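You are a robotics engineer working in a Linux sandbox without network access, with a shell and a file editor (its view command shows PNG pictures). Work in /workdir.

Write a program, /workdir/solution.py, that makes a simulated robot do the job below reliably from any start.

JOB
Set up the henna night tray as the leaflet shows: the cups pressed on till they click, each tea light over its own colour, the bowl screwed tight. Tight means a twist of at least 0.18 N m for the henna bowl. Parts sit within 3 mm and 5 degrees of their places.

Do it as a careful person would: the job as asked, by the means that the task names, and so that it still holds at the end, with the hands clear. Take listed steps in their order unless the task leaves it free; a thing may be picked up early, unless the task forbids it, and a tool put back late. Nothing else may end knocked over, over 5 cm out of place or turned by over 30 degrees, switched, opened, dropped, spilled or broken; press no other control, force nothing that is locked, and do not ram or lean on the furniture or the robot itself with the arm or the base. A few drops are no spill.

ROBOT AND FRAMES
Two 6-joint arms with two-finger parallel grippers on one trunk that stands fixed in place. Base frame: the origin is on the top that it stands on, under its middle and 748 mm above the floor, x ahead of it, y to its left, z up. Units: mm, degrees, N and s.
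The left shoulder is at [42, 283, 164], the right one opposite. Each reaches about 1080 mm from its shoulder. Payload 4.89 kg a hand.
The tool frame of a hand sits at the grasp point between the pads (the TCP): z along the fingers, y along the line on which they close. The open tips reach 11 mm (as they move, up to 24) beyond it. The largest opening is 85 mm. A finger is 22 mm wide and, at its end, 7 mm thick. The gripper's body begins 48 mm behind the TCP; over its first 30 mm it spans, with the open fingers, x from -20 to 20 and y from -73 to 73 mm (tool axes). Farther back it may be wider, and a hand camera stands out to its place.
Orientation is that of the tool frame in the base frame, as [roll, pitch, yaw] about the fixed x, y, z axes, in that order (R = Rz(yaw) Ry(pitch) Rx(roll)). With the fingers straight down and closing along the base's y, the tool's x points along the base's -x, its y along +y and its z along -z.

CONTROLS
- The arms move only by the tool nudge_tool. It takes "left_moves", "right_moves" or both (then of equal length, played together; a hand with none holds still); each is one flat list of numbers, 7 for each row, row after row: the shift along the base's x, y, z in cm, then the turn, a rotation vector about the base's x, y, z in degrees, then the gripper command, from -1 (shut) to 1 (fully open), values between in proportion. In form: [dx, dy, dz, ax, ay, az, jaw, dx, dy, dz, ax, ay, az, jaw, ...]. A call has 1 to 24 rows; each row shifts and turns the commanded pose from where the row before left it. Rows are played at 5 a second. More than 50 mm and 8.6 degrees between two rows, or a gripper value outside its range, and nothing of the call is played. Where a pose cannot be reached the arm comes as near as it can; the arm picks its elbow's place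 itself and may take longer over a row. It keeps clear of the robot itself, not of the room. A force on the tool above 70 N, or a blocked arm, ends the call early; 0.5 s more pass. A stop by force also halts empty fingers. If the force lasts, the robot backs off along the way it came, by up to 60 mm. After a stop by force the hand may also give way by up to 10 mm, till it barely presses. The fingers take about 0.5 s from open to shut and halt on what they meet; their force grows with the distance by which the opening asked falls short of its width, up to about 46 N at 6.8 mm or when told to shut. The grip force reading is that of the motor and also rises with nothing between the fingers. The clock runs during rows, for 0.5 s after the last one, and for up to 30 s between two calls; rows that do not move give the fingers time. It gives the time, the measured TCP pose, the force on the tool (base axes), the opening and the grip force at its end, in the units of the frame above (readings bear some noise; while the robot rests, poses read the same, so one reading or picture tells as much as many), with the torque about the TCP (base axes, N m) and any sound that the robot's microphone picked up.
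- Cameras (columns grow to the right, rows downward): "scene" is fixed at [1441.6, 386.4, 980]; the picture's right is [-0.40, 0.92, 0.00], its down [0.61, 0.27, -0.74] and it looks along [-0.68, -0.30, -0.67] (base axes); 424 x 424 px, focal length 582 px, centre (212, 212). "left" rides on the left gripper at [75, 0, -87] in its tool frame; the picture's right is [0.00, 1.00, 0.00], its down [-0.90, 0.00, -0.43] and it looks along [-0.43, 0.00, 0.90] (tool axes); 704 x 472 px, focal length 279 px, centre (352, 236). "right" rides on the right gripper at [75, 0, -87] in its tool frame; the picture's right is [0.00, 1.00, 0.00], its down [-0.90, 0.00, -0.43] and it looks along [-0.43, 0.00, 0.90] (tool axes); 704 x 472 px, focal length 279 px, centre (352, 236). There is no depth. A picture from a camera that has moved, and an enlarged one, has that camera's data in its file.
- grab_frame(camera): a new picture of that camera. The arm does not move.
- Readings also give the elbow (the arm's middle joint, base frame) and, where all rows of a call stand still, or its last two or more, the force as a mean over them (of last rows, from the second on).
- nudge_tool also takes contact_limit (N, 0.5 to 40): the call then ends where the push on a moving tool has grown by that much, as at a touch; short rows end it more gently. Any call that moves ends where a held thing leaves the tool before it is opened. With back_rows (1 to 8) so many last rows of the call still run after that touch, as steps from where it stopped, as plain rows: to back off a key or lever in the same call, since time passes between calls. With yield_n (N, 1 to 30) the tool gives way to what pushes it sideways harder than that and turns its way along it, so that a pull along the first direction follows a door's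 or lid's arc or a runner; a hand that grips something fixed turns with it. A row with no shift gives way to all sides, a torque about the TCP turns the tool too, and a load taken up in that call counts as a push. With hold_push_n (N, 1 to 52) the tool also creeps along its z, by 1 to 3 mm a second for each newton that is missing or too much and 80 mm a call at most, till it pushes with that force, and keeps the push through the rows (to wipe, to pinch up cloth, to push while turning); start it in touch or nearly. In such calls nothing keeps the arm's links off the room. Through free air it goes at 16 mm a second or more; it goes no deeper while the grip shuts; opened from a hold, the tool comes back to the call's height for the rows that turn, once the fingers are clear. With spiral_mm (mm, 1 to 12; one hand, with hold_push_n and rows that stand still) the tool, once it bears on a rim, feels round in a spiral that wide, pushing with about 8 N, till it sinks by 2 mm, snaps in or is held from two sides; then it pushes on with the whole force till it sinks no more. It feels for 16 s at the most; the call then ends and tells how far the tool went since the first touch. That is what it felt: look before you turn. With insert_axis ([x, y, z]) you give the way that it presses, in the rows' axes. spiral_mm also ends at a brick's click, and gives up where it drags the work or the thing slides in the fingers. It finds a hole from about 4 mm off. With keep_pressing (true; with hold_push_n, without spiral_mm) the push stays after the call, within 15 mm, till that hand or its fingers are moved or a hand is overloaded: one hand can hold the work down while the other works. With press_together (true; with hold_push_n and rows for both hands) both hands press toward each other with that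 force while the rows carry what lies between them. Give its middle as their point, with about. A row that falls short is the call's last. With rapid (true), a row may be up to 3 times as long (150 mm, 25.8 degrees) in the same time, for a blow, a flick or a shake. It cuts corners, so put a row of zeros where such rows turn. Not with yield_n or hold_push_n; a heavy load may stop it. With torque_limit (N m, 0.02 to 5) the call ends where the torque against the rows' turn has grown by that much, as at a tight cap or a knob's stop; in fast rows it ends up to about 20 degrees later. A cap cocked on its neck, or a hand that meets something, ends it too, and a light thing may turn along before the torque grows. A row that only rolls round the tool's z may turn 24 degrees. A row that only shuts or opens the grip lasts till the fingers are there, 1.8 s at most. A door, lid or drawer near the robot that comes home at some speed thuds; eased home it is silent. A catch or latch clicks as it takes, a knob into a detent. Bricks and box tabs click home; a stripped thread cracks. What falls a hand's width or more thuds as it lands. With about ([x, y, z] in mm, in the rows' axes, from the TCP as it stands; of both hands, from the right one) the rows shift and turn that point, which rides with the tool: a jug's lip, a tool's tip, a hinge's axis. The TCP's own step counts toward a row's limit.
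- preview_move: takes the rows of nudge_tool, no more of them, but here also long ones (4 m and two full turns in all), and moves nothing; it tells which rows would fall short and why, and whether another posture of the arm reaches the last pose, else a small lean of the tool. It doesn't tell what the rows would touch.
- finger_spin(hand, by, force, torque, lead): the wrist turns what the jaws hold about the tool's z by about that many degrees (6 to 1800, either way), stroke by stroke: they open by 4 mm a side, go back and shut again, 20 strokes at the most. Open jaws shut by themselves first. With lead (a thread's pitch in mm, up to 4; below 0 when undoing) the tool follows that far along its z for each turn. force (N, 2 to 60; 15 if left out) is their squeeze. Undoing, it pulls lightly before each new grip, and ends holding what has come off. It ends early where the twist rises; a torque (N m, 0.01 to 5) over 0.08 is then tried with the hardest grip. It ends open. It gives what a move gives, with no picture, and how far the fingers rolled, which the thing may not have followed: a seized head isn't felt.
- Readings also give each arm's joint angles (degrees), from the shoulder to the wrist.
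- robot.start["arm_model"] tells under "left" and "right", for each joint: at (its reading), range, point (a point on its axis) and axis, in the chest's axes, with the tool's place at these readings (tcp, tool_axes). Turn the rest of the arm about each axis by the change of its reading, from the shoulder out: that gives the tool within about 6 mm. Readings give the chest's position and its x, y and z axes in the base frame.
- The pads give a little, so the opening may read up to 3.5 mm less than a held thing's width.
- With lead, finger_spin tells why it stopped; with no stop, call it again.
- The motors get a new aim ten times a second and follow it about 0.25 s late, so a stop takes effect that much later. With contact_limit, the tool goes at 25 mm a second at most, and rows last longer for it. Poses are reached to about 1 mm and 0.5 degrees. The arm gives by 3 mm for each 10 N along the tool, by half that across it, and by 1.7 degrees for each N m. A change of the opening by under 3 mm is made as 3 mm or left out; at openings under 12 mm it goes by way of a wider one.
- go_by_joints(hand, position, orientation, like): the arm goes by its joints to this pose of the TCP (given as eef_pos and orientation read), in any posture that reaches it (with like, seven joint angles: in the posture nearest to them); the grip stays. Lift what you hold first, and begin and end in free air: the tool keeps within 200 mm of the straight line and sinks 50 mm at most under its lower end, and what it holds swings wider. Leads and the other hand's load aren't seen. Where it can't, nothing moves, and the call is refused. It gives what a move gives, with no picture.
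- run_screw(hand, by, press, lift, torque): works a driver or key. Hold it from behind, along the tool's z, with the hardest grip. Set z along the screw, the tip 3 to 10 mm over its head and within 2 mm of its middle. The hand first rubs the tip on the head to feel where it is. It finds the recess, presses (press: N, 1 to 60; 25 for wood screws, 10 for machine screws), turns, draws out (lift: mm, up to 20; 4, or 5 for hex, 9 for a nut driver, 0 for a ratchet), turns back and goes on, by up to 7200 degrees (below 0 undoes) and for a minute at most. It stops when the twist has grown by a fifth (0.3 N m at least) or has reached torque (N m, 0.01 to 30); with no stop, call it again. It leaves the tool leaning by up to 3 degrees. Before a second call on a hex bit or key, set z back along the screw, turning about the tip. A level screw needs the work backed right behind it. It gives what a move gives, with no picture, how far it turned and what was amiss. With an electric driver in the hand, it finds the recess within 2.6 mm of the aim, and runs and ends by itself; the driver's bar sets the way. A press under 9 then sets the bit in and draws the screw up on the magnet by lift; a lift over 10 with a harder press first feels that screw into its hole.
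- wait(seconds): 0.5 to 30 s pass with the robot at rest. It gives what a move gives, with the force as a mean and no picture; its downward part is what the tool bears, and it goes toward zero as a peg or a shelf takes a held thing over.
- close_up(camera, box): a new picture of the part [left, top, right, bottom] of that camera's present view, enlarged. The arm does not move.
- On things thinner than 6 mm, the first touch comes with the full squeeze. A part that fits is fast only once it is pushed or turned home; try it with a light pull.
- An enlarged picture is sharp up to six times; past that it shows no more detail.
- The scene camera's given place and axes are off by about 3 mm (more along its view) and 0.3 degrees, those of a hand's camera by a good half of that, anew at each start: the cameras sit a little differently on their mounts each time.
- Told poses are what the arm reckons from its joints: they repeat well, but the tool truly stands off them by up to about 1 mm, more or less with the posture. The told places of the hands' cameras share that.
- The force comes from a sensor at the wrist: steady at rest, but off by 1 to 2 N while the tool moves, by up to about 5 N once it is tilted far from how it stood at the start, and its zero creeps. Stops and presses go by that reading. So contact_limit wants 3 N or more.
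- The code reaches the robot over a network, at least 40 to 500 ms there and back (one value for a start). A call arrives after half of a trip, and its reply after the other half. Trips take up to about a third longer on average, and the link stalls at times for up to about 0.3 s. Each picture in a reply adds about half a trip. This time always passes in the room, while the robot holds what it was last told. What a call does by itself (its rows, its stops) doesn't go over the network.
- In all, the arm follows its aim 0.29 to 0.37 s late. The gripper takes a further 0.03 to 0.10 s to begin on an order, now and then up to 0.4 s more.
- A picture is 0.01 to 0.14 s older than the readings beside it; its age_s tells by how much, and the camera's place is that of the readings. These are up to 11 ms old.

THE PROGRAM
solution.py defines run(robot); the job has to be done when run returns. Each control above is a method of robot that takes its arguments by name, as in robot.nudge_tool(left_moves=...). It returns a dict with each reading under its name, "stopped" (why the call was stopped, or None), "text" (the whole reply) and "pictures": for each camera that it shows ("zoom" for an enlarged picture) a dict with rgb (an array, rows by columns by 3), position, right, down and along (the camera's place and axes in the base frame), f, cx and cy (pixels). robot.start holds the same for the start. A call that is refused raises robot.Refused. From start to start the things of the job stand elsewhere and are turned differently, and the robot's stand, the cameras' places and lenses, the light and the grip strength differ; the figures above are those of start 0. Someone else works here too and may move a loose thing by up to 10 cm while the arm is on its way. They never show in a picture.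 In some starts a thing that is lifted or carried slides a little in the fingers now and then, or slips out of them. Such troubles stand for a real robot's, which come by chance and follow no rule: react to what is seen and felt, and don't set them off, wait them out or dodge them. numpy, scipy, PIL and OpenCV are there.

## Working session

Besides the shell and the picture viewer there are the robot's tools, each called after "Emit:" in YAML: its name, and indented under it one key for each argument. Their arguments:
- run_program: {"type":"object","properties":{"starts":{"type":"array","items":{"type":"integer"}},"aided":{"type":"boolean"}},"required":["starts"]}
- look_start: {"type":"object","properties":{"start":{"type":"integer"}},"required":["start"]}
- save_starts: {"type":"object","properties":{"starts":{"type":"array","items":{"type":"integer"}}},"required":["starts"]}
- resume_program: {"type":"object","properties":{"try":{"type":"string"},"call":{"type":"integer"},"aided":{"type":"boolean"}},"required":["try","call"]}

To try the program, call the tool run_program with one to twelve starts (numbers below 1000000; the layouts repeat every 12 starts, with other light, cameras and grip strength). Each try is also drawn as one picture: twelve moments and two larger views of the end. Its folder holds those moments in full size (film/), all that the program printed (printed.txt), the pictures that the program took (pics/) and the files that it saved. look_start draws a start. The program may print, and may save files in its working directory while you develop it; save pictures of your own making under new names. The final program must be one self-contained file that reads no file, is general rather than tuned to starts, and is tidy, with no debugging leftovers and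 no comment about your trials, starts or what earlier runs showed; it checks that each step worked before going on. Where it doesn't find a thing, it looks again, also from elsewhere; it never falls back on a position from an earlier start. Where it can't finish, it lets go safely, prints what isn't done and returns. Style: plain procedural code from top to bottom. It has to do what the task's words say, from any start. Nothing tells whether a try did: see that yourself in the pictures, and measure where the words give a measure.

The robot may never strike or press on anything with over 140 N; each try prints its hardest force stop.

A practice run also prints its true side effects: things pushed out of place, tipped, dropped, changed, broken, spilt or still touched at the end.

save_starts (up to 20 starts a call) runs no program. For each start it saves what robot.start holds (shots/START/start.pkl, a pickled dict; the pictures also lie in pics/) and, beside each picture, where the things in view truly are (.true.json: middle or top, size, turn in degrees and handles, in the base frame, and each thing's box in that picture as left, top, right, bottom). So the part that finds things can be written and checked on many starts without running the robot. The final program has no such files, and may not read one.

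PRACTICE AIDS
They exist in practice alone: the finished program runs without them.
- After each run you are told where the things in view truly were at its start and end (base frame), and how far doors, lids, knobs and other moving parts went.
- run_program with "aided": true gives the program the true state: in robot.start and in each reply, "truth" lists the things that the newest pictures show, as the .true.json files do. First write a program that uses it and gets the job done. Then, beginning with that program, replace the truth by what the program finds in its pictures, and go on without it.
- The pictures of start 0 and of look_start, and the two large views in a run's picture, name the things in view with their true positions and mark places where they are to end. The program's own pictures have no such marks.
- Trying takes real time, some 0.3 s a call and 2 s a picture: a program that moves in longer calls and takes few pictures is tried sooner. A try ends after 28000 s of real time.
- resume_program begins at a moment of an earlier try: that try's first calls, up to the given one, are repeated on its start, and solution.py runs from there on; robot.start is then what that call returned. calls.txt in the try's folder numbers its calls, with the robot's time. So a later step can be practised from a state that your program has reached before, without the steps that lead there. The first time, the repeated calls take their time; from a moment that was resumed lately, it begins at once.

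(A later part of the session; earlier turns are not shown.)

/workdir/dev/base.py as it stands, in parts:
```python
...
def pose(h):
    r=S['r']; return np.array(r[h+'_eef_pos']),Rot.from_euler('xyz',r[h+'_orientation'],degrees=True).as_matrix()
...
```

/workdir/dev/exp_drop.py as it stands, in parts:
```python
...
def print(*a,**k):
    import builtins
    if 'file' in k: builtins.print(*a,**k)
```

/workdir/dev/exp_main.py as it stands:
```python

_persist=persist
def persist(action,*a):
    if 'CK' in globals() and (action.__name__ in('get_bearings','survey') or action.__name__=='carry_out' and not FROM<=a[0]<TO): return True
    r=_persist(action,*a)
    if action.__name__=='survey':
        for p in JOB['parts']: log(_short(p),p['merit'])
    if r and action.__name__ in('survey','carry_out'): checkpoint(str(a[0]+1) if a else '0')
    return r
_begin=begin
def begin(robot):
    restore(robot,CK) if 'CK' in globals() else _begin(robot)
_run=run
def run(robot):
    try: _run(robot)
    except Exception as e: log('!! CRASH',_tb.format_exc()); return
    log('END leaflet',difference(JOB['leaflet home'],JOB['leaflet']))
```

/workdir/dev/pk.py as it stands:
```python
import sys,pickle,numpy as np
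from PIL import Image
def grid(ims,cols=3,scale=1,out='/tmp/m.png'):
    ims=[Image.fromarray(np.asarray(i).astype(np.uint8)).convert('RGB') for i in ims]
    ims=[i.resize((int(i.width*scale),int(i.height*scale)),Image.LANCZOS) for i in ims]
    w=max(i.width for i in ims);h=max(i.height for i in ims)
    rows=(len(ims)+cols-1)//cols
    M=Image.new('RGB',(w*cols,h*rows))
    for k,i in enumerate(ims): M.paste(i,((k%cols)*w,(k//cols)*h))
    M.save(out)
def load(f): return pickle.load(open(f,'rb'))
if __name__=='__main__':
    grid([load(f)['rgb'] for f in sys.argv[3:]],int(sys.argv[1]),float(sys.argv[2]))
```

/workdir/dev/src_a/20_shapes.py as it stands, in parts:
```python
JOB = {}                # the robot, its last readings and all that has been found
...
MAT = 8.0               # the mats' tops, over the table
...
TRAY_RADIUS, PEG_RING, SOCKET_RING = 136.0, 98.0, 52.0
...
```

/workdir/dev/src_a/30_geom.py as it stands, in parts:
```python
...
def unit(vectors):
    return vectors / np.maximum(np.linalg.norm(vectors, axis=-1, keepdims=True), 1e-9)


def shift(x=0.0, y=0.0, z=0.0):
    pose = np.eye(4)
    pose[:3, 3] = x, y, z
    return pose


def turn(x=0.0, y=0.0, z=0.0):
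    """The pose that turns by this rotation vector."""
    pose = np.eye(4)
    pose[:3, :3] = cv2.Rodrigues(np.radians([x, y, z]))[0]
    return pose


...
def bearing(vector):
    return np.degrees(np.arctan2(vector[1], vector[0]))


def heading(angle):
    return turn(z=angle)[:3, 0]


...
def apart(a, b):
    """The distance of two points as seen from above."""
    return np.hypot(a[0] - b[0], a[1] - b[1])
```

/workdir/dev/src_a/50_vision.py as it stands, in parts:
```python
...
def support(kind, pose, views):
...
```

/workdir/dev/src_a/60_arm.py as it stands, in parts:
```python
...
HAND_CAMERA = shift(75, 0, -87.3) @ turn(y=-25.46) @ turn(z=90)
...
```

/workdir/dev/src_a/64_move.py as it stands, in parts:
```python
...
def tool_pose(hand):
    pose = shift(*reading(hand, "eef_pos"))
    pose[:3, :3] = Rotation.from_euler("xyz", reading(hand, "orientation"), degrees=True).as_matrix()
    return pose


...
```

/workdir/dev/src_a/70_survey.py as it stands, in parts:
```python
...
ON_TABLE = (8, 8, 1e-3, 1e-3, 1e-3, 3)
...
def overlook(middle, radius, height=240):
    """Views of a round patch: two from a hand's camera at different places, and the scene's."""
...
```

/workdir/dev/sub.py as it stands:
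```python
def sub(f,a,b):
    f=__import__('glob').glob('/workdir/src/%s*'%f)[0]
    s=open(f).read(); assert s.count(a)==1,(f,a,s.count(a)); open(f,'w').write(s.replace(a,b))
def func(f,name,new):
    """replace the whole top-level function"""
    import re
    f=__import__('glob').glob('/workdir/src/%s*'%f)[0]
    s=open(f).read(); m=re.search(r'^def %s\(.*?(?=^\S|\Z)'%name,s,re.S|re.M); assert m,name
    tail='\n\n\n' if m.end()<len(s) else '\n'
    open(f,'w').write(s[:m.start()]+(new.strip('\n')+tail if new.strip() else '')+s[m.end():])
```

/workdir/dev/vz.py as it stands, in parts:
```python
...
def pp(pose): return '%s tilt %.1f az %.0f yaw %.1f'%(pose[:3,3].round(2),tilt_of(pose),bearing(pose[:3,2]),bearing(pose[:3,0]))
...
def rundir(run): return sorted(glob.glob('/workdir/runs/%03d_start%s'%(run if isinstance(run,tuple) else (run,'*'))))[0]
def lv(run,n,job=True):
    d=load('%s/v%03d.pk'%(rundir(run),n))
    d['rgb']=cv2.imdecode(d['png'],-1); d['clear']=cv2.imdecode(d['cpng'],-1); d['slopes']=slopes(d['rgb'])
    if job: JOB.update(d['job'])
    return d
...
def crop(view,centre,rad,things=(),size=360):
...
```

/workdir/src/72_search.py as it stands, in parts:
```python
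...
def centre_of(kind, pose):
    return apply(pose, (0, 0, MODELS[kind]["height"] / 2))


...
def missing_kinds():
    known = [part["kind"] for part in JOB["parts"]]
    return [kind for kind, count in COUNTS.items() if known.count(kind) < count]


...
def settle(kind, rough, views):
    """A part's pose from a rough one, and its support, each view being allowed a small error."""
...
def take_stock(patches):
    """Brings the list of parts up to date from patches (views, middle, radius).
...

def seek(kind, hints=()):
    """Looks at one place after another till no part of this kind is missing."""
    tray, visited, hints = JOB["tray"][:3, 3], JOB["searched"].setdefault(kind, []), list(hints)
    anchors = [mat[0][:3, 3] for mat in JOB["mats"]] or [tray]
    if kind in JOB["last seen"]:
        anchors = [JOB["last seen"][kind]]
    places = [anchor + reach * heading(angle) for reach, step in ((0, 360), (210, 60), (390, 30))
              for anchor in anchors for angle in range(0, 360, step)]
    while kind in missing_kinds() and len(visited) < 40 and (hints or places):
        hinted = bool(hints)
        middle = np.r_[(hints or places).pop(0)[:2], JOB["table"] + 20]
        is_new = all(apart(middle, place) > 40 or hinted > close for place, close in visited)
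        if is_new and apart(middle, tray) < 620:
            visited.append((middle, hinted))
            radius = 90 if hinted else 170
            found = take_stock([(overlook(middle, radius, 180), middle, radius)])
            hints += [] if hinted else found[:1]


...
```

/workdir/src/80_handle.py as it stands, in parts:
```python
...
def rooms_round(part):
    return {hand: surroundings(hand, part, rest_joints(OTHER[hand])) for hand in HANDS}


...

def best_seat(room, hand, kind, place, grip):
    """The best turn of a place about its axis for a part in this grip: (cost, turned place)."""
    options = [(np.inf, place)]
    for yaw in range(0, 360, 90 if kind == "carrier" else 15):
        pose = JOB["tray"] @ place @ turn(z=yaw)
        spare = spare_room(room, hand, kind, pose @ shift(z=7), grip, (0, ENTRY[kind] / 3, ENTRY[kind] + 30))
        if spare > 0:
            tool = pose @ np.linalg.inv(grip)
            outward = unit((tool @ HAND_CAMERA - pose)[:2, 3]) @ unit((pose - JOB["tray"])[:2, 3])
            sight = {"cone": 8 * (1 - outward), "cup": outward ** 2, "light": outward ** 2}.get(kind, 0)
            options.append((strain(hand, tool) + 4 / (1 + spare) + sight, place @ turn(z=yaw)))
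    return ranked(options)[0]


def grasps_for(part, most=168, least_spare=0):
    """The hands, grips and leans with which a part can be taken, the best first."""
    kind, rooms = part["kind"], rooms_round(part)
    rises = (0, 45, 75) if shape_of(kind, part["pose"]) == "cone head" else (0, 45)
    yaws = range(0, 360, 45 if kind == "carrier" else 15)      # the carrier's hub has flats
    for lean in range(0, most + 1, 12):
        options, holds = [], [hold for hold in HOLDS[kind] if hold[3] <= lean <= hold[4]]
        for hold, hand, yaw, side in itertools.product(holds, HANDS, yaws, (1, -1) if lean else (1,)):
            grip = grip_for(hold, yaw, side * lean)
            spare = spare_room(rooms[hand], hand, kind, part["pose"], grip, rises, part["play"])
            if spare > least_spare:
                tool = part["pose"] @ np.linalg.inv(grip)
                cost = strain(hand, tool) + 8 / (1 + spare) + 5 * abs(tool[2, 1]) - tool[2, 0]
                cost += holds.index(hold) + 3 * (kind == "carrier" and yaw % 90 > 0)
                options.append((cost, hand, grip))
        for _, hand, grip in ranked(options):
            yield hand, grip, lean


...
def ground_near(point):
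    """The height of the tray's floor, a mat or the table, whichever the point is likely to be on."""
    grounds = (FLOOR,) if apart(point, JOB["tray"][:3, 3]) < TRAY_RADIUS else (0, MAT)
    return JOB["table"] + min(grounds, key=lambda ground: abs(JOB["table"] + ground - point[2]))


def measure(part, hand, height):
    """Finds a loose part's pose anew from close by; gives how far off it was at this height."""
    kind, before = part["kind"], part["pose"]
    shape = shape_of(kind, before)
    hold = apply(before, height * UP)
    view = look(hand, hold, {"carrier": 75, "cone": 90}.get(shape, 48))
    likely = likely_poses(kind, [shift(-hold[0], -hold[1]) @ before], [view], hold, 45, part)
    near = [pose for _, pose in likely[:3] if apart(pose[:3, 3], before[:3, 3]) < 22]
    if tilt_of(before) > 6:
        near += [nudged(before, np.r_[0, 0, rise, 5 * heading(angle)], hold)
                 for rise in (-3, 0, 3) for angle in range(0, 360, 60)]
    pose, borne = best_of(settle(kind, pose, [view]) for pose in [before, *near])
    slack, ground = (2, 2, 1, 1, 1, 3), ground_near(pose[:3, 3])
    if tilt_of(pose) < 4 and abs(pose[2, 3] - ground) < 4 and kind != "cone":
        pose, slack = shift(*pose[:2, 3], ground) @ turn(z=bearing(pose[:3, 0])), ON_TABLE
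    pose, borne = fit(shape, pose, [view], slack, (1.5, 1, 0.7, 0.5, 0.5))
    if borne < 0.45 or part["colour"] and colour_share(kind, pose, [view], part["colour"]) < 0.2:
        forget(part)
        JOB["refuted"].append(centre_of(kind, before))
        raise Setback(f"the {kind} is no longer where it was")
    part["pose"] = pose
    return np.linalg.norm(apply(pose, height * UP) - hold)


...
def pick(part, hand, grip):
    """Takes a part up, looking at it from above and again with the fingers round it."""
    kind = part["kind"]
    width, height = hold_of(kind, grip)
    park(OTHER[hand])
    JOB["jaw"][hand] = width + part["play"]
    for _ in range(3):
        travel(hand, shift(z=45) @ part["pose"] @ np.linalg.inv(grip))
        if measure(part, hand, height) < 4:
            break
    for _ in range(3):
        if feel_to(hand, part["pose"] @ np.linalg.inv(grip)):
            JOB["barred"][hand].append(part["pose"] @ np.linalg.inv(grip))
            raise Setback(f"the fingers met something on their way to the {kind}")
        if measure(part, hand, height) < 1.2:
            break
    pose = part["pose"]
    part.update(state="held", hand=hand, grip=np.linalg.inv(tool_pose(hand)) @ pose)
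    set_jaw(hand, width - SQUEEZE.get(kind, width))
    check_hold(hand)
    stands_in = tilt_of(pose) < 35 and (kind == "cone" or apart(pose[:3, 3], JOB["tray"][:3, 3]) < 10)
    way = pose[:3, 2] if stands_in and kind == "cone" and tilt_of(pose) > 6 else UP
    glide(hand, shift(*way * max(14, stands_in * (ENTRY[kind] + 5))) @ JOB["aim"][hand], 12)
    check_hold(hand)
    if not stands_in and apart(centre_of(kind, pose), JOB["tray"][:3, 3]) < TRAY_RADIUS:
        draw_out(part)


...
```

View /tmp/m.png

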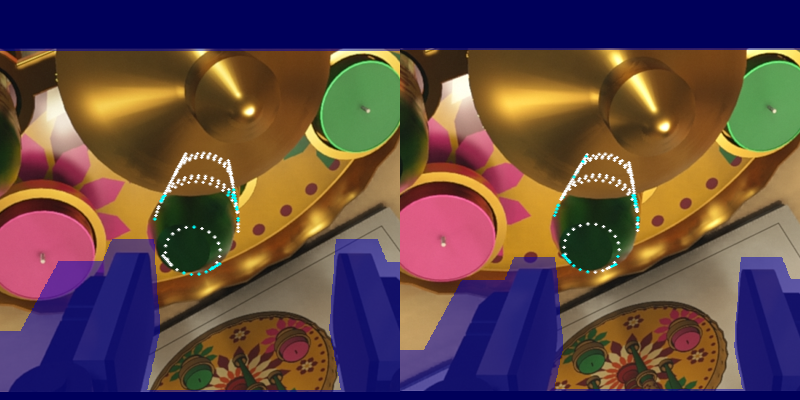

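```bash
cd /workdir && cat > /tmp/e3.py <<'E'
from sub import *
sub('80','''def best_seat(room, hand, kind, place, grip):''','''def outwardness(tool, point):
    """1 if the hand's camera sees this point from outside the tray, -1 if across its middle."""
    return unit((tool @ HAND_CAMERA)[:2, 3] - point[:2]) @ unit(point[:2] - JOB["tray"][:2, 3])


def is_on_tray(point):
    return apart(point, JOB["tray"][:3, 3]) < TRAY_RADIUS


def best_seat(room, hand, kind, place, grip):''')
sub('80','''unit((tool @ HAND_CAMERA - pose)[:2, 3]) @ unit((pose - JOB["tray"])[:2, 3])''','''outwardness(tool, pose[:3, 3])''')
sub('80','''    kind, rooms = part["kind"], rooms_round(part)
    rises = (0, 45, 75)''','''    kind, rooms, centre = part["kind"], rooms_round(part), centre_of(part["kind"], part["pose"])
    rises = (0, 45, 75)''')
sub('80','''                options.append((cost, hand, grip))''','''                cost += 2 * is_on_tray(centre) * max(0, -outwardness(tool, centre))
                options.append((cost, hand, grip))''')
sub('80','''if apart(point, JOB["tray"][:3, 3]) < TRAY_RADIUS else (0, MAT)''','''if is_on_tray(point) else (0, MAT)''')
sub('80','''if not stands_in and apart(centre_of(kind, pose), JOB["tray"][:3, 3]) < TRAY_RADIUS:''','''if not stands_in and is_on_tray(centre_of(kind, pose)):''')
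sub('80','''        JOB["refuted"].append(centre_of(kind, before))
''','''        JOB["refuted"].append(centre_of(kind, before))
        JOB["barred"][hand].append(JOB["aim"][hand])
''')
E
./py /tmp/e3.py; grep -n "def unit" -A3 src/30_geom.py; ./lint; ./mk dev/hooks.py dev/exp_main.py
```

```text
7:def unit(vectors):
8-    return vectors / np.maximum(np.linalg.norm(vectors, axis=-1, keepdims=True), 1e-9)
9-
10-
2163 solution.py
```

Emit:
run_program:
  starts: [96,97,98,99,100,101,102,103,104,105,106,107]

```text
start 96: the program ran to its end; ended at 759 s after 330 calls; force stops 0; side effects: none; picture: runs/028_start96/film.png
truly, at the start (base frame, mm): henna tray middle [359.0, 49.0, 40.0], turned 47.0 degrees; turned pillar middle [639.0, 291.0, 32.0], turned 47.0 degrees; cone carrier middle [612.0, 160.0, 10.0], turned 77.0 degrees; domed lid middle [350.0, -217.0, 20.0], turned -151.0 degrees; bridal henna cone middle [475.0, 232.0, 61.0], turned 47.0 degrees; tea light middle [209.0, -171.0, 9.0], turned 137.0 degrees; bridal henna cone middle [509.0, 269.0, 61.0], turned 47.0 degrees; tea light middle [226.0, -322.0, 9.0], turned 89.0 degrees; bridal henna cone middle [543.0, 305.0, 61.0], turned 47.0 degrees; tea light middle [307.0, -274.0, 9.0], turned 46.0 degrees; bridal henna cone middle [577.0, 342.0, 61.0], turned 47.0 degrees; tea light middle [298.0, -151.0, 9.0], turned -13.0 degrees; henna bowl middle [784.0, 204.0, 21.0], turned -88.0 degrees; candle cup middle [55.0, -197.0, 13.0], turned 24.0 degrees; candle cup middle [131.0, -129.0, 13.0], turned -46.0 degrees; candle cup middle [168.0, -52.0, 13.0], turned -82.0 degrees
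truly, at the end (base frame, mm): henna tray middle [357.0, 47.0, 40.0], turned 48.0 degrees; turned pillar middle [358.0, 46.0, 29.0], turned 56.0 degrees; cone carrier middle [358.0, 47.0, 69.0], turned 48.0 degrees; domed lid middle [358.0, 47.0, 131.0], turned -137.0 degrees; bridal henna cone middle [391.0, 86.0, 58.0], turned -118.0 degrees; tea light middle [353.0, 144.0, 22.0], turned -99.0 degrees; bridal henna cone middle [319.0, 82.0, 58.0], turned 95.0 degrees; tea light middle [455.0, 52.0, 22.0], turned 31.0 degrees; bridal henna cone middle [322.0, 10.0, 58.0], turned 94.0 degrees; tea light middle [362.0, -51.0, 22.0], turned 154.0 degrees; bridal henna cone middle [395.0, 12.0, 58.0], turned 125.0 degrees; tea light middle [259.0, 42.0, 22.0], turned -70.0 degrees; henna bowl middle [357.0, 47.0, 98.0], turned -88.0 degrees; candle cup middle [455.0, 51.0, 10.0], turned -35.0 degrees; candle cup middle [259.0, 42.0, 10.0], turned -88.0 degrees; candle cup middle [353.0, 145.0, 10.0], turned 11.0 degrees

start 97: the program ran to its end; ended at 827 s after 350 calls; force stops 0; side effects: none; picture: runs/028_start97/film.png
truly, at the start (base frame, mm): henna tray middle [463.0, 58.0, 44.0], turned 89.0 degrees; turned pillar middle [493.0, 428.0, 36.0], turned 88.0 degrees; cone carrier middle [558.0, 310.0, 14.0], turned 118.0 degrees; domed lid middle [586.0, -155.0, 24.0], turned 89.0 degrees; bridal henna cone middle [407.0, 277.0, 65.0], turned 88.0 degrees; tea light middle [458.0, -232.0, 13.0], turned 89.0 degrees; bridal henna cone middle [409.0, 327.0, 65.0], turned 88.0 degrees; tea light middle [547.0, -346.0, 13.0], turned -152.0 degrees; bridal henna cone middle [411.0, 377.0, 65.0], turned 88.0 degrees; tea light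 middle [602.0, -237.0, 13.0], turned 154.0 degrees; bridal henna cone middle [413.0, 427.0, 65.0], turned 88.0 degrees; tea light middle [514.0, -175.0, 13.0], turned 174.0 degrees; henna bowl middle [603.0, 496.0, 20.0], turned 175.0 degrees; candle cup middle [379.0, -333.0, 17.0], turned -1.0 degrees; candle cup middle [365.0, -221.0, 17.0], turned 107.0 degrees; candle cup middle [283.0, -160.0, 9.0], turned 65.0 degrees
truly, at the end (base frame, mm): henna tray middle [462.0, 60.0, 44.0], turned 95.0 degrees; turned pillar middle [461.0, 60.0, 33.0], turned 48.0 degrees; cone carrier middle [462.0, 59.0, 73.0], turned 95.0 degrees; domed lid middle [462.0, 60.0, 135.0], turned 109.0 degrees; bridal henna cone middle [467.0, 8.0, 62.0], turned 122.0 degrees; tea light middle [537.0, -4.0, 26.0], turned 139.0 degrees; bridal henna cone middle [514.0, 65.0, 62.0], turned -178.0 degrees; tea light middle [398.0, -16.0, 26.0], turned -162.0 degrees; bridal henna cone middle [457.0, 113.0, 62.0], turned 92.0 degrees; tea light middle [386.0, 123.0, 26.0], turned 129.0 degrees; bridal henna cone middle [411.0, 54.0, 62.0], turned 122.0 degrees; tea light middle [525.0, 136.0, 26.0], turned -91.0 degrees; henna bowl middle [462.0, 60.0, 102.0], turned 80.0 degrees; candle cup middle [399.0, -16.0, 14.0], turned 19.0 degrees; candle cup middle [537.0, -3.0, 14.0], turned -143.0 degrees; candle cup middle [524.0, 135.0, 14.0], turned 10.0 degrees

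start 98: the simulator could not run this start; take another

start 99: the program ran to its end; ended at 753 s after 339 calls; force stops 0; side effects: none; picture: runs/028_start99/film.png
truly, at the start (base frame, mm): henna tray middle [484.0, 24.0, 38.0], turned 90.0 degrees; turned pillar middle [479.0, 399.0, 30.0], turned 88.0 degrees; cone carrier middle [545.0, 281.0, 8.0], turned 118.0 degrees; domed lid middle [583.0, -172.0, 18.0], turned -76.0 degrees; bridal henna cone middle [394.0, 247.0, 59.0], turned 88.0 degrees; tea light middle [535.0, -251.0, 7.0], turned -89.0 degrees; bridal henna cone middle [396.0, 297.0, 59.0], turned 88.0 degrees; tea light middle [603.0, -357.0, 7.0], turned 46.0 degrees; bridal henna cone middle [397.0, 347.0, 59.0], turned 88.0 degrees; tea light middle [592.0, -280.0, 7.0], turned -33.0 degrees; bridal henna cone middle [399.0, 397.0, 59.0], turned 88.0 degrees; tea light middle [459.0, -182.0, 7.0], turned 88.0 degrees; henna bowl middle [604.0, 389.0, 19.0], turned -2.0 degrees; candle cup middle [376.0, -335.0, 11.0], turned -2.0 degrees; candle cup middle [364.0, -259.0, 11.0], turned -120.0 degrees; candle cup middle [341.0, -183.0, 11.0], turned 84.0 degrees
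truly, at the end (base frame, mm): henna tray middle [481.0, 25.0, 38.0], turned 93.0 degrees; turned pillar middle [482.0, 25.0, 27.0], turned 42.0 degrees; cone carrier middle [481.0, 25.0, 67.0], turned 93.0 degrees; domed lid middle [482.0, 26.0, 129.0], turned -58.0 degrees; bridal henna cone middle [484.0, -25.0, 56.0], turned 91.0 degrees; tea light middle [555.0, -40.0, 20.0], turned 35.0 degrees; bridal henna cone middle [533.0, 27.0, 56.0], turned -164.0 degrees; tea light middle [416.0, -48.0, 20.0], turned 3.0 degrees; bridal henna cone middle [477.0, 76.0, 56.0], turned 91.0 degrees; tea light middle [409.0, 92.0, 20.0], turned 15.0 degrees; bridal henna cone middle [428.0, 22.0, 56.0], turned 136.0 degrees; tea light middle [547.0, 99.0, 20.0], turned 92.0 degrees; henna bowl middle [481.0, 25.0, 96.0], turned -72.0 degrees; candle cup middle [408.0, 91.0, 8.0], turned 121.0 degrees; candle cup middle [547.0, 98.0, 8.0], turned -132.0 degrees; candle cup middle [554.0, -40.0, 8.0], turned -168.0 degrees

start 100: the simulator could not run this start; take another

start 101: the simulator could not run this start; take another

start 102: the program ran to its end; ended at 1215 s after 454 calls; force stops 0; side effects: none; picture: runs/028_start102/film.png
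truly, at the start (base frame, mm): henna tray middle [502.0, 59.0, 46.0], turned 97.0 degrees; turned pillar middle [468.0, 419.0, 38.0], turned 94.0 degrees; cone carrier middle [608.0, 304.0, 16.0], turned 178.0 degrees; domed lid middle [638.0, -137.0, 26.0], turned -145.0 degrees; bridal henna cone middle [399.0, 259.0, 67.0], turned 94.0 degrees; tea light middle [531.0, -235.0, 15.0], turned -20.0 degrees; bridal henna cone middle [395.0, 309.0, 67.0], turned 94.0 degrees; tea light middle [464.0, -237.0, 15.0], turned -59.0 degrees; bridal henna cone middle [392.0, 359.0, 67.0], turned 94.0 degrees; tea light middle [606.0, -234.0, 15.0], turned 94.0 degrees; bridal henna cone middle [389.0, 408.0, 67.0], turned 94.0 degrees; tea light middle [520.0, -168.0, 15.0], turned -49.0 degrees; henna bowl middle [311.0, 420.0, 22.0], turned 35.0 degrees; candle cup middle [431.0, -323.0, 19.0], turned 4.0 degrees; candle cup middle [392.0, -251.0, 19.0], turned -180.0 degrees; candle cup middle [366.0, -174.0, 16.0], turned -25.0 degrees
truly, at the end (base frame, mm): henna tray middle [498.0, 60.0, 46.0], turned 102.0 degrees; turned pillar middle [498.0, 60.0, 35.0], turned 60.0 degrees; cone carrier middle [498.0, 60.0, 75.0], turned -168.0 degrees; domed lid middle [499.0, 60.0, 137.0], turned -119.0 degrees; bridal henna cone middle [510.0, 10.0, 64.0], turned 105.0 degrees; tea light middle [416.0, 114.0, 28.0], turned -54.0 degrees; bridal henna cone middle [548.0, 70.0, 64.0], turned -150.0 degrees; tea light middle [444.0, -21.0, 28.0], turned -109.0 degrees; bridal henna cone middle [488.0, 112.0, 64.0], turned 75.0 degrees; tea light middle [580.0, 6.0, 28.0], turned 61.0 degrees; bridal henna cone middle [446.0, 49.0, 64.0], turned 136.0 degrees; tea light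 middle [552.0, 143.0, 28.0], turned 37.0 degrees; henna bowl middle [498.0, 60.0, 104.0], turned -113.0 degrees; candle cup middle [416.0, 114.0, 16.0], turned 60.0 degrees; candle cup middle [552.0, 142.0, 16.0], turned -78.0 degrees; candle cup middle [580.0, 6.0, 16.0], turned 34.0 degrees
Setback: the cup is no longer where it was.
Setback: the bowl is no longer where it was.

start 103: the simulator could not run this start; take another

start 104: the simulator could not run this start; take another

start 105: the program ran to its end; ended at 744 s after 356 calls; force stops 0; side effects: none; picture: runs/028_start105/film.png
truly, at the start (base frame, mm): henna tray middle [384.0, 23.0, 42.0], turned 44.0 degrees; turned pillar middle [653.0, 253.0, 34.0], turned 67.0 degrees; cone carrier middle [618.0, 122.0, 12.0], turned -29.0 degrees; domed lid middle [292.0, -212.0, 22.0], turned 36.0 degrees; bridal henna cone middle [467.0, 239.0, 63.0], turned 45.0 degrees; tea light middle [176.0, -169.0, 11.0], turned 3.0 degrees; bridal henna cone middle [502.0, 274.0, 63.0], turned 45.0 degrees; tea light middle [121.0, -308.0, 11.0], turned 139.0 degrees; bridal henna cone middle [538.0, 309.0, 63.0], turned 45.0 degrees; tea light middle [209.0, -218.0, 11.0], turned 119.0 degrees; bridal henna cone middle [573.0, 344.0, 63.0], turned 45.0 degrees; tea light middle [280.0, -134.0, 11.0], turned -70.0 degrees; henna bowl middle [747.0, 188.0, 23.0], turned 51.0 degrees; candle cup middle [45.0, -139.0, 15.0], turned -54.0 degrees; candle cup middle [108.0, -93.0, 15.0], turned -54.0 degrees; candle cup middle [165.0, -19.0, 15.0], turned -50.0 degrees
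truly, at the end (base frame, mm): henna tray middle [382.0, 24.0, 42.0], turned 47.0 degrees; turned pillar middle [383.0, 24.0, 31.0], turned 39.0 degrees; cone carrier middle [382.0, 23.0, 71.0], turned -43.0 degrees; domed lid middle [383.0, 23.0, 133.0], turned 53.0 degrees; bridal henna cone middle [419.0, 62.0, 60.0], turned -134.0 degrees; tea light middle [379.0, 122.0, 25.0], turned 103.0 degrees; bridal henna cone middle [345.0, 58.0, 60.0], turned 106.0 degrees; tea light middle [481.0, 27.0, 25.0], turned -128.0 degrees; bridal henna cone middle [347.0, -15.0, 60.0], turned 46.0 degrees; tea light middle [385.0, -74.0, 25.0], turned -134.0 degrees; bridal henna cone middle [419.0, -12.0, 60.0], turned 76.0 degrees; tea light middle [284.0, 21.0, 25.0], turned -129.0 degrees; henna bowl middle [382.0, 24.0, 100.0], turned -33.0 degrees; candle cup middle [480.0, 27.0, 13.0], turned -112.0 degrees; candle cup middle [284.0, 20.0, 13.0], turned -52.0 degrees; candle cup middle [379.0, 122.0, 13.0], turned -108.0 degrees

start 106: the program ran to its end; ended at 818 s after 354 calls; force stops 0; side effects: none; picture: runs/028_start106/film.png
truly, at the start (base frame, mm): henna tray middle [531.0, -22.0, 40.0], turned 86.0 degrees; turned pillar middle [544.0, 341.0, 32.0], turned 86.0 degrees; cone carrier middle [605.0, 221.0, 10.0], turned 116.0 degrees; domed lid middle [604.0, -216.0, 20.0], turned 78.0 degrees; bridal henna cone middle [452.0, 192.0, 61.0], turned 86.0 degrees; tea light middle [504.0, -306.0, 9.0], turned -128.0 degrees; bridal henna cone middle [456.0, 242.0, 61.0], turned 86.0 degrees; tea light middle [597.0, -413.0, 9.0], turned 26.0 degrees; bridal henna cone middle [460.0, 292.0, 61.0], turned 86.0 degrees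; tea light middle [627.0, -333.0, 9.0], turned -57.0 degrees; bridal henna cone middle [464.0, 342.0, 61.0], turned 86.0 degrees; tea light middle [522.0, -224.0, 9.0], turned 29.0 degrees; henna bowl middle [714.0, 388.0, 16.0], turned -43.0 degrees; candle cup middle [402.0, -388.0, 13.0], turned -4.0 degrees; candle cup middle [408.0, -311.0, 13.0], turned -4.0 degrees; candle cup middle [354.0, -233.0, 9.0], turned -163.0 degrees
truly, at the end (base frame, mm): henna tray middle [445.0, -23.0, 40.0], turned 96.0 degrees; turned pillar middle [445.0, -22.0, 29.0], turned 42.0 degrees; cone carrier middle [445.0, -23.0, 69.0], turned 96.0 degrees; domed lid middle [446.0, -23.0, 131.0], turned 99.0 degrees; bridal henna cone middle [439.0, 27.0, 58.0], turned 91.0 degrees; tea light middle [369.0, 39.0, 22.0], turned -153.0 degrees; bridal henna cone middle [393.0, -27.0, 58.0], turned 166.0 degrees; tea light middle [508.0, 54.0, 22.0], turned 152.0 degrees; bridal henna cone middle [451.0, -74.0, 58.0], turned 106.0 degrees; tea light middle [521.0, -85.0, 22.0], turned 69.0 degrees; bridal henna cone middle [496.0, -19.0, 58.0], turned -179.0 degrees; tea light middle [383.0, -98.0, 22.0], turned -11.0 degrees; henna bowl middle [445.0, -23.0, 98.0], turned -142.0 degrees; candle cup middle [507.0, 53.0, 10.0], turned 121.0 degrees; candle cup middle [383.0, -98.0, 10.0], turned 91.0 degrees; candle cup middle [369.0, 40.0, 10.0], turned -114.0 degrees
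Setback: the left camera's sights of the tray disagree.

start 107: the program ran to its end; ended at 932 s after 398 calls; force stops 0; side effects: none; picture: runs/028_start107/film.png
truly, at the start (base frame, mm): henna tray middle [351.0, -63.0, 43.0], turned 134.0 degrees; turned pillar middle [74.0, 191.0, 35.0], turned 138.0 degrees; cone carrier middle [206.0, 167.0, 13.0], turned 168.0 degrees; domed lid middle [589.0, -89.0, 23.0], turned -129.0 degrees; bridal henna cone middle [136.0, 28.0, 64.0], turned 138.0 degrees; tea light middle [575.0, -254.0, 12.0], turned -14.0 degrees; bridal henna cone middle [99.0, 62.0, 64.0], turned 138.0 degrees; tea light middle [735.0, -223.0, 12.0], turned 46.0 degrees; bridal henna cone middle [61.0, 95.0, 64.0], turned 138.0 degrees; tea light middle [637.0, -155.0, 12.0], turned -112.0 degrees; bridal henna cone middle [24.0, 128.0, 64.0], turned 138.0 degrees; tea light middle [491.0, -185.0, 12.0], turned -40.0 degrees; henna bowl middle [160.0, 281.0, 24.0], turned 48.0 degrees; candle cup middle [575.0, -390.0, 16.0], turned 25.0 degrees; candle cup middle [500.0, -320.0, 16.0], turned 123.0 degrees; candle cup middle [408.0, -294.0, 14.0], turned 7.0 degrees
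truly, at the end (base frame, mm): henna tray middle [350.0, -64.0, 43.0], turned 133.0 degrees; turned pillar middle [350.0, -65.0, 32.0], turned 96.0 degrees; cone carrier middle [350.0, -64.0, 72.0], turned 132.0 degrees; domed lid middle [350.0, -64.0, 134.0], turned -116.0 degrees; bridal henna cone middle [385.0, -103.0, 61.0], turned 151.0 degrees; tea light middle [251.0, -60.0, 26.0], turned 116.0 degrees; bridal henna cone middle [389.0, -31.0, 61.0], turned -119.0 degrees; tea light middle [346.0, -162.0, 26.0], turned 88.0 degrees; bridal henna cone middle [314.0, -26.0, 61.0], turned 120.0 degrees; tea light middle [447.0, -69.0, 26.0], turned 141.0 degrees; bridal henna cone middle [313.0, -98.0, 61.0], turned 171.0 degrees; tea light middle [354.0, 33.0, 26.0], turned -57.0 degrees; henna bowl middle [350.0, -64.0, 101.0], turned -10.0 degrees; candle cup middle [345.0, -162.0, 14.0], turned -7.0 degrees; candle cup middle [354.0, 34.0, 14.0], turned 61.0 degrees; candle cup middle [447.0, -69.0, 14.0], turned 142.0 degrees
Setback: the cup is no longer where it was.
Setback: the cup is no longer where it was.
Setback: the cup is no longer where it was.
```

```bash
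cd /workdir; for s in 102 107; do grep -h "no longer\|= choose_grasp\|= measure " runs/028_start$s/log.txt | grep -B2 -A2 "no longer" | sed -E 's/ [0-9]+s r[0-9]+\]/]/; s/choose_grasp.*-> /CG /; s/, /,/g' | cut -c1-130; echo; done; ./sm 28 | cut -c1-220 | head -30
```

```text
[86 v29] = measure (<cup  loose [431.2,-323.7,6.7] t0.0/165 y0.0>,right,19) -> 0.16 borne 0.97 
[101 v31] = CG (<cup  loose [636.4,-312.0,7.5] t0.1/-119 y0.0>,right,[-0.0,-0.0,34.0] t180.0/90 y180.0,None)  
[103 v32] !! measure Setback('the cup is no longer where it was') 
[109 v35] = CG (<cup  loose [537.9,-316.4,7.5] t0.1/-27 y0.0>,right,[-0.0,-0.0,34.0] t180.0/90 y-105.0,None)  
[111 v36] = measure (<cup  loose [538.2,-316.7,6.7] t0.0/-104 y0.2>,right,19) -> 0.94 borne 0.89 
--
[217 v65] = measure (<carrier  loose [608.3,304.2,6.7] t0.0/-166 y88.1>,left,12) -> 0.17 borne 0.95 
[241 v71] = CG (<bowl  loose [697.3,164.9,8.1] t47.8/4 y21.4>,left,[6.4,-0.0,43.1] t168.0/180 y164.7,[599.3,274.3,6.7] t0.0/0 y105
[244 v72] !! measure Setback('the bowl is no longer where it was') 
[318 v115] = CG (<bowl  loose [328.1,418.4,11.1] t60.9/175 y-171.2>,right,[23.0,-0.0,33.5] t132.0/180 y139.2,[509.3,364.7,6.7] t0.
[322 v116] = measure (<bowl  loose [329.0,417.8,12.1] t60.8/175 y-167.8>,right,31) -> 1.44 borne 0.79 

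[78 v27] = measure (<cup  loose [500.5,-320.6,4.4] t0.0/-118 y0.0>,right,19) -> 0.26 borne 0.97 
[94 v29] = CG (<cup  loose [619.6,-305.2,3.2] t0.1/83 y0.0>,left,[4.0,-0.0,33.6] t168.0/180 y134.4,[633.3,-263.6,4.4] t0.0/0 y15.0
[98 v30] !! measure Setback('the cup is no longer where it was') 
[105 v33] = CG (<cup  loose [643.7,-236.4,2.5] t0.0/176 y0.0>,left,[0.0,-0.0,34.0] t180.0/90 y60.0,None)  
[107 v34] = measure (<cup  loose [643.7,-236.0,4.4] t0.0/75 y-0.0>,left,19) -> 1.88 borne 0.97 
[109 v35] = measure (<cup  loose [643.8,-236.0,4.4] t0.0/88 y-0.0>,left,19) -> 0.09 borne 0.94 
[125 v37] = CG (<cup  loose [574.9,-390.1,2.7] t0.1/19 y-0.0>,left,[7.7,-0.0,32.4] t156.0/180 y103.8,[517.5,-321.1,4.4] t0.0/0 y15
[127 v38] !! measure Setback('the cup is no longer where it was') 
[135 v41] = CG (<cup  loose [575.8,-389.5,2.6] t0.1/-173 y0.0>,left,[7.7,-0.0,32.4] t156.0/180 y132.4,[526.5,-329.1,4.4] t0.0/0 y-
[139 v42] !! measure Setback('the cup is no longer where it was') 
[148 v45] = CG (<cup  loose [575.7,-389.4,2.5] t0.1/-158 y-0.0>,left,[-7.7,-0.0,32.4] t156.0/0 y-90.0,[526.5,-329.1,4.4] t0.0/0 y0
[153 v46] = measure (<cup  loose [575.2,-389.7,4.4] t0.0/16 y-0.0>,left,19) -> 1.88 borne 1.00 

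== 028_start102 454 1214.9 s nudge_tool
[103 v32] !! measure ('the cup is no longer where it was') 
[185 v55] > make_room (<pillar red loose [468.5,418.5,6.6] t0.0/97 y0.0>)
[227 v67] > make_room (<bowl  loose [697.3,164.9,8.1] t47.8/4 y21.4>)
[244 v72] !! measure ('the bowl is no longer where it was') 
[318 v115] > make_room (<bowl  loose [328.1,418.4,11.1] t60.9/175 y-171.2>)
[326 v117] > put_down (<bowl  held [329.4,417.7,12.5] t60.7/174 y-159.9>,[509.3,364.7,6.7] t0.0/0 y120.0)
[454 v149] END leaflet [ 2.25  1.28  1.62  0.26 -0.4   0.2 ]
== 028_start105 356 743.5 s nudge_tool
[159 v47] > make_room (<light green loose [120.6,-308.3,3.3] t0.1/-134 y-0.0>)
[167 v50] > put_down (<light green held [121.0,-308.4,3.4] t0.0/46 y-0.1>,[170.5,-281.5,3.4] t0.0/0 y-0.0)
[218 v64] > make_room (<bowl  loose [746.3,187.3,2.9] t0.2/31 y-0.0>)
[237 v70] > put_down (<bowl  held [747.0,187.6,3.4] t0.0/178 y0.1>,[715.8,192.7,3.4] t0.0/0 y-30.0)
[356 v100] END leaflet [ 0.7  -0.26  0.    0.   -0.   -0.36]
== 028_start106 354 818.4 s nudge_tool
[14 v7] !! calibrate ("the left camera's sights of the tray disagree") 
[94 v34] > make_room (<cup  loose [479.8,-394.4,1.2] t0.0/-50 y0.0>)
[354 v100] END leaflet [ 0.09 -3.63 -0.   -0.   -0.    0.31]
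== 028_start107 398 931.7 s nudge_tool
[39 v19] > make_room (<cup  loose [409.7,-289.9,0.4] t23.2/-129 y-154.7>)
[47 v21] > put_down (<cup  held [411.8,-289.8,0.7] t22.5/-132 y-152.0>,[454.9,-265.0,4.4] t0.0/0 y-105.0)
[94 v29] > make_room (<cup  loose [619.6,-305.2,3.2] t0.1/83 y0.0>)
[98 v30] !! measure ('the cup is no longer where it was') 
[125 v37] > make_room (<cup  loose [574.9,-390.1,2.7] t0.1/19 y-0.0>)
[127 v38] !! measure ('the cup is no longer where it was') 
[135 v41] > make_room (<cup  loose [575.8,-389.5,2.6] t0.1/-173 y0.0>)
[139 v42] !! measure ('the cup is no longer where it was') 
[148 v45] > make_room (<cup  loose [575.7,-389.4,2.5] t0.1/-158 y-0.0>)
[157 v47] > put_down (<cup  held [575.1,-390.0,4.4] t0.0/-78 y-0.0>,[526.5,-329.1,4.4] t0.0/0 y0.0)
[226 v63] > make_room (<light green loose [735.6,-222.6,3.2] t0.1/155 y0.0>)
```

```bash
cd /workdir && cat > /tmp/t.py <<'E'
from vz import *
import vz
ims=[]
for s,n,k,c in((107,38,'cup',(575,-390,12)),(107,42,'cup',(575,-390,12)),(102,72,'bowl',(697,165,20))):
    v=lv((28,str(s)),n)
    p=min((p for p in JOB['parts'] if p['kind']==k),key=lambda p:apart(p['pose'][:3,3],np.array(c)))
    ims.append(crop(v,centre_of(k,p['pose']),70,[(k,p['pose'])],360))
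    q,b=settle(k,p['pose'],[v]); print(pp(q),b)
grid(ims,3)
E
./py /tmp/t.py; grep "overlook\|take_stock" runs/028_start102/log.txt | grep -v "> overlook" | sed -E 's/ [0-9]+s r[0-9]+\]/]/; s/, /,/g; s/\.[0-9]+//g' | grep take_stock | cut -c1-120 | head -32
```

```text
[ 575.65 -389.84    2.26] tilt 0.0 az 47 yaw 0.0 0.945
[ 575.82 -389.65    2.32] tilt 0.1 az 173 yaw -0.0 0.9154228855721394
[699.95 172.14   8.28] tilt 48.7 az -9 yaw 20.7 0.023622047244094488
[38 v19] = take_stock ((((v14,v15,v16),[524,341,2],260),((v17,v18,v19),[531,-238,2],260))) -> () borne 0 
[109 v35] = take_stock ((((v33,v34,v35),[636,-311,18],170))) -> () borne 1 
[250 v75] = take_stock ((((v73,v74,v75),[712,166,18],170))) -> ([809,349,20],[566,-13,30],[888,260,24],[550,117,26],[550
[255 v78] = take_stock ((((v76,v77,v78),[809,349,18],90))) -> () borne 0 
[261 v81] = take_stock ((((v79,v80,v81),[922,166,18],170))) -> ([817,-14,24],[817,-7,32],[774,333,27],[817,-7,32],[819,1
[267 v84] = take_stock ((((v82,v83,v84),[817,-14,18],90))) -> ([803,-104,25],[806,-96,29]) borne 0 
[272 v87] = take_stock ((((v85,v86,v87),[607,347,18],170))) -> ([702,522,32],[707,528,26],[738,497,17],[730,509,26],[728
[277 v90] = take_stock ((((v88,v89,v90),[702,522,18],90))) -> ([786,449,13]) borne 0 
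[282 v93] = take_stock ((((v91,v92,v93),[502,166,18],170))) -> ([414,23,20],[475,56,25],[415,25,23],[339,278,25],[618,58
[287 v96] = take_stock ((((v94,v95,v96),[414,23,18],90))) -> ([486,61,118],[494,106,30]) borne 0 
[292 v99] = take_stock ((((v97,v98,v99),[607,-15,18],170))) -> ([710,161,29],[432,-134,33],[422,-29,25],[716,168,21],[42
[297 v102] = take_stock ((((v100,v101,v102),[710,161,18],90))) -> ([795,233,10]) borne 0 
[298 v103] = take_stock ((((v103),[1102,166,18],170))) -> () borne 0 
[303 v106] = take_stock ((((v104,v105,v106),[907,503,18],170))) -> ([950,686,18],[759,388,30],[1030,573,27],[773,371,23]
[308 v109] = take_stock ((((v107,v108,v109),[517,503,18],170))) -> ([658,612,30],[675,599,12],[664,608,23],[637,646,26],
[313 v112] = take_stock ((((v110,v111,v112),[658,612,18],90))) -> ()  
[318 v115] = take_stock ((((v113,v114,v115),[374,361,18],170))) -> () borne 0 
```

View /tmp/m.png

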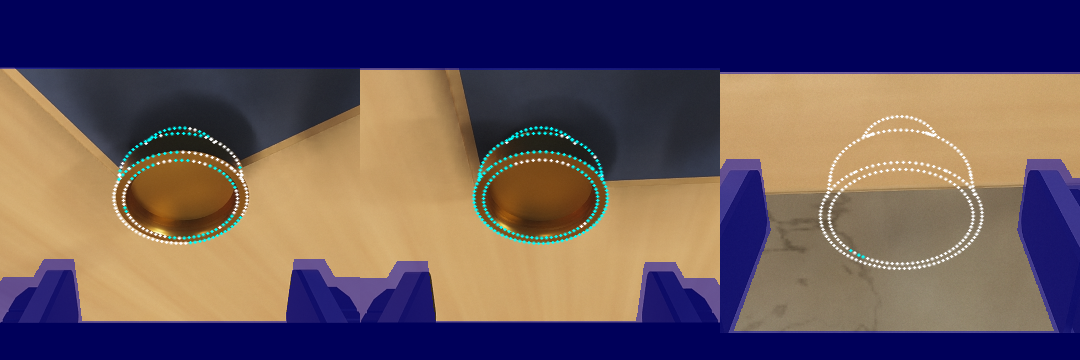

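```bash
cd /workdir && grep "<bowl" runs/028_start102/log.txt | head -1; for r in 028; do grep -h "^\[[^]]*\] <" runs/${r}_*/log.txt runs/026_*/log.txt | awk '{print $5, $NF}' | sort -k2 -n | head -8 | tr '\n' ';'; done; cat > /tmp/e4.py <<'E'
from sub import *
sub('80','''        pose, slack = shift(*pose[:2, 3], ground) @ turn(z=bearing(pose[:3, 0])), ON_TABLE
''','''        sight = hold - view["eye"][:3, 3]
        foot = pose[:3, 3] + sight * (ground - pose[2, 3]) / sight[2]
        pose, slack = shift(*foot) @ turn(z=bearing(pose[:3, 0])), ON_TABLE
''')
func('72','seek','''def seek(kind, hints=()):
    """Looks at one place after another till no part of this kind is missing."""
    tray, visited, hints = JOB["tray"][:3, 3], JOB["searched"].setdefault(kind, []), list(hints)
    mats = [mat[0][:3, 3] for mat in JOB["mats"]] or [tray]
    last = [JOB["last seen"][kind]] if kind in JOB["last seen"] else []
    rings = ((last, 0, 360), (last, 210, 60), (mats, 0, 360), (mats, 210, 60), (last + mats, 390, 30))
    places = [anchor + reach * heading(angle) for anchors, reach, step in rings
              for anchor in anchors for angle in range(0, 360, step)]
    while kind in missing_kinds() and len(visited) < 60 and (hints or places):
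        hinted = bool(hints)
        middle, radius = np.r_[(hints or places).pop(0)[:2], JOB["table"] + 20], 90 if hinted else 170
        is_new = all(apart(middle, place) > size / 2 or radius < size for place, size in visited)
        if is_new and apart(middle, tray) < 620:
            visited.append((middle, radius))
            found = take_stock([(overlook(middle, radius, 180), middle, radius)])
            hints += [] if hinted else found[:1]
''')
E
./py /tmp/e4.py; cat > /tmp/t.py <<'E'
from vz import *
import vz,re
for run,s in((28,107),(28,97),(28,102)):
  out=[]
  for l in open(rundir((run,str(s)))+'/log.txt'):
    m=re.match(r'\[\d+ v(\d+).*?(= measure \(<(\w+).*?\[(.*?)\].*, (\d+[.\d]*)\) ->|!! measure)',l)
    if not m: continue
    v=lv((run,str(s)),int(m[1])); vz.look=lambda *a:v; h=v['camera']
    p=min((p for p in JOB['parts'] if p['state']=='loose'),key=lambda p:apart(centre_of(p['kind'],p['pose']),tool_pose(h)[:3,3]))
    if p['kind']=='cone': continue
    try: measure(p,h,float(m[5] or 19)); out.append('%s%.2f/%.1f'%(p['kind'][:2],support(p['kind'],p['pose'],[v]),np.linalg.norm(p['pose'][:3,3]-eval(m[4])) if m[4] else -1))
    except Setback: out.append('X'+m[1])
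  print(s,*out)
E
echo; ./py /tmp/t.py
```

```text
[38 v19 87s r385] <bowl  loose [697.3, 164.9, 8.1] t47.8/4 y21.4> 1.051567231781593
<bowl 0.9904297330187973;<bowl 0.999303465976501;<cone 1.0138972831356972;<cone 1.0139710460817426;<bowl 1.0188559752617268;<cup 1.020483941923875;<cone 1.021528507172762;<bowl 1.0322592593966804;
107 cu0.93/0.1 cu0.94/0.1 cu0.92/0.1 cu0.94/0.1 cu0.96/0.1 cu0.97/0.1 X30 cu0.61/0.0 cu0.57/0.1 cu0.56/-1.0 cu0.56/-1.0 cu0.59/0.4 cu0.52/0.3 cu0.85/0.1 cu0.56/0.1 li0.91/0.1 li0.73/0.1 li0.90/0.1 li0.93/0.1 li0.82/0.1 li0.79/0.5 li0.75/0.6 li0.66/0.1 li0.74/0.8 li0.59/0.6 pi0.88/0.1 pi0.93/0.1 ca0.95/0.1 ca0.95/0.0 bo0.94/0.1 bo0.91/0.1 bo0.87/0.1 bo0.90/0.0 li0.98/0.1 li0.87/0.1
97 cu0.96/0.0 cu0.96/0.0 cu0.96/0.0 cu0.93/0.0 cu0.92/0.0 cu0.90/0.0 cu0.94/0.0 cu0.92/0.0 li0.93/0.0 li0.95/0.1 li0.96/0.1 li0.95/0.1 li0.89/0.1 li0.78/0.1 li0.90/0.0 li0.97/0.0 pi0.88/0.0 pi0.92/0.1 ca0.92/0.0 ca0.96/0.0 bo0.97/0.0 bo0.97/0.0 li1.00/0.1 li0.99/0.0
102 cu0.98/0.0 cu0.98/0.0 cu0.90/0.1 cu0.95/0.0 cu0.96/0.0 cu0.96/0.1 X32 cu0.88/0.0 cu0.86/0.1 li0.78/0.5 li0.85/0.1 li0.90/0.1 li0.90/0.3 li0.76/0.5 li0.87/0.1 li0.91/0.1 li0.98/0.0 pi0.90/0.0 pi0.95/0.0 ca0.96/0.1 ca0.92/0.0 X72 bo0.78/0.0 bo0.78/0.0 bo0.86/0.0 bo0.85/0.1 bo0.85/0.1 li0.97/0.1 li0.89/0.1
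```

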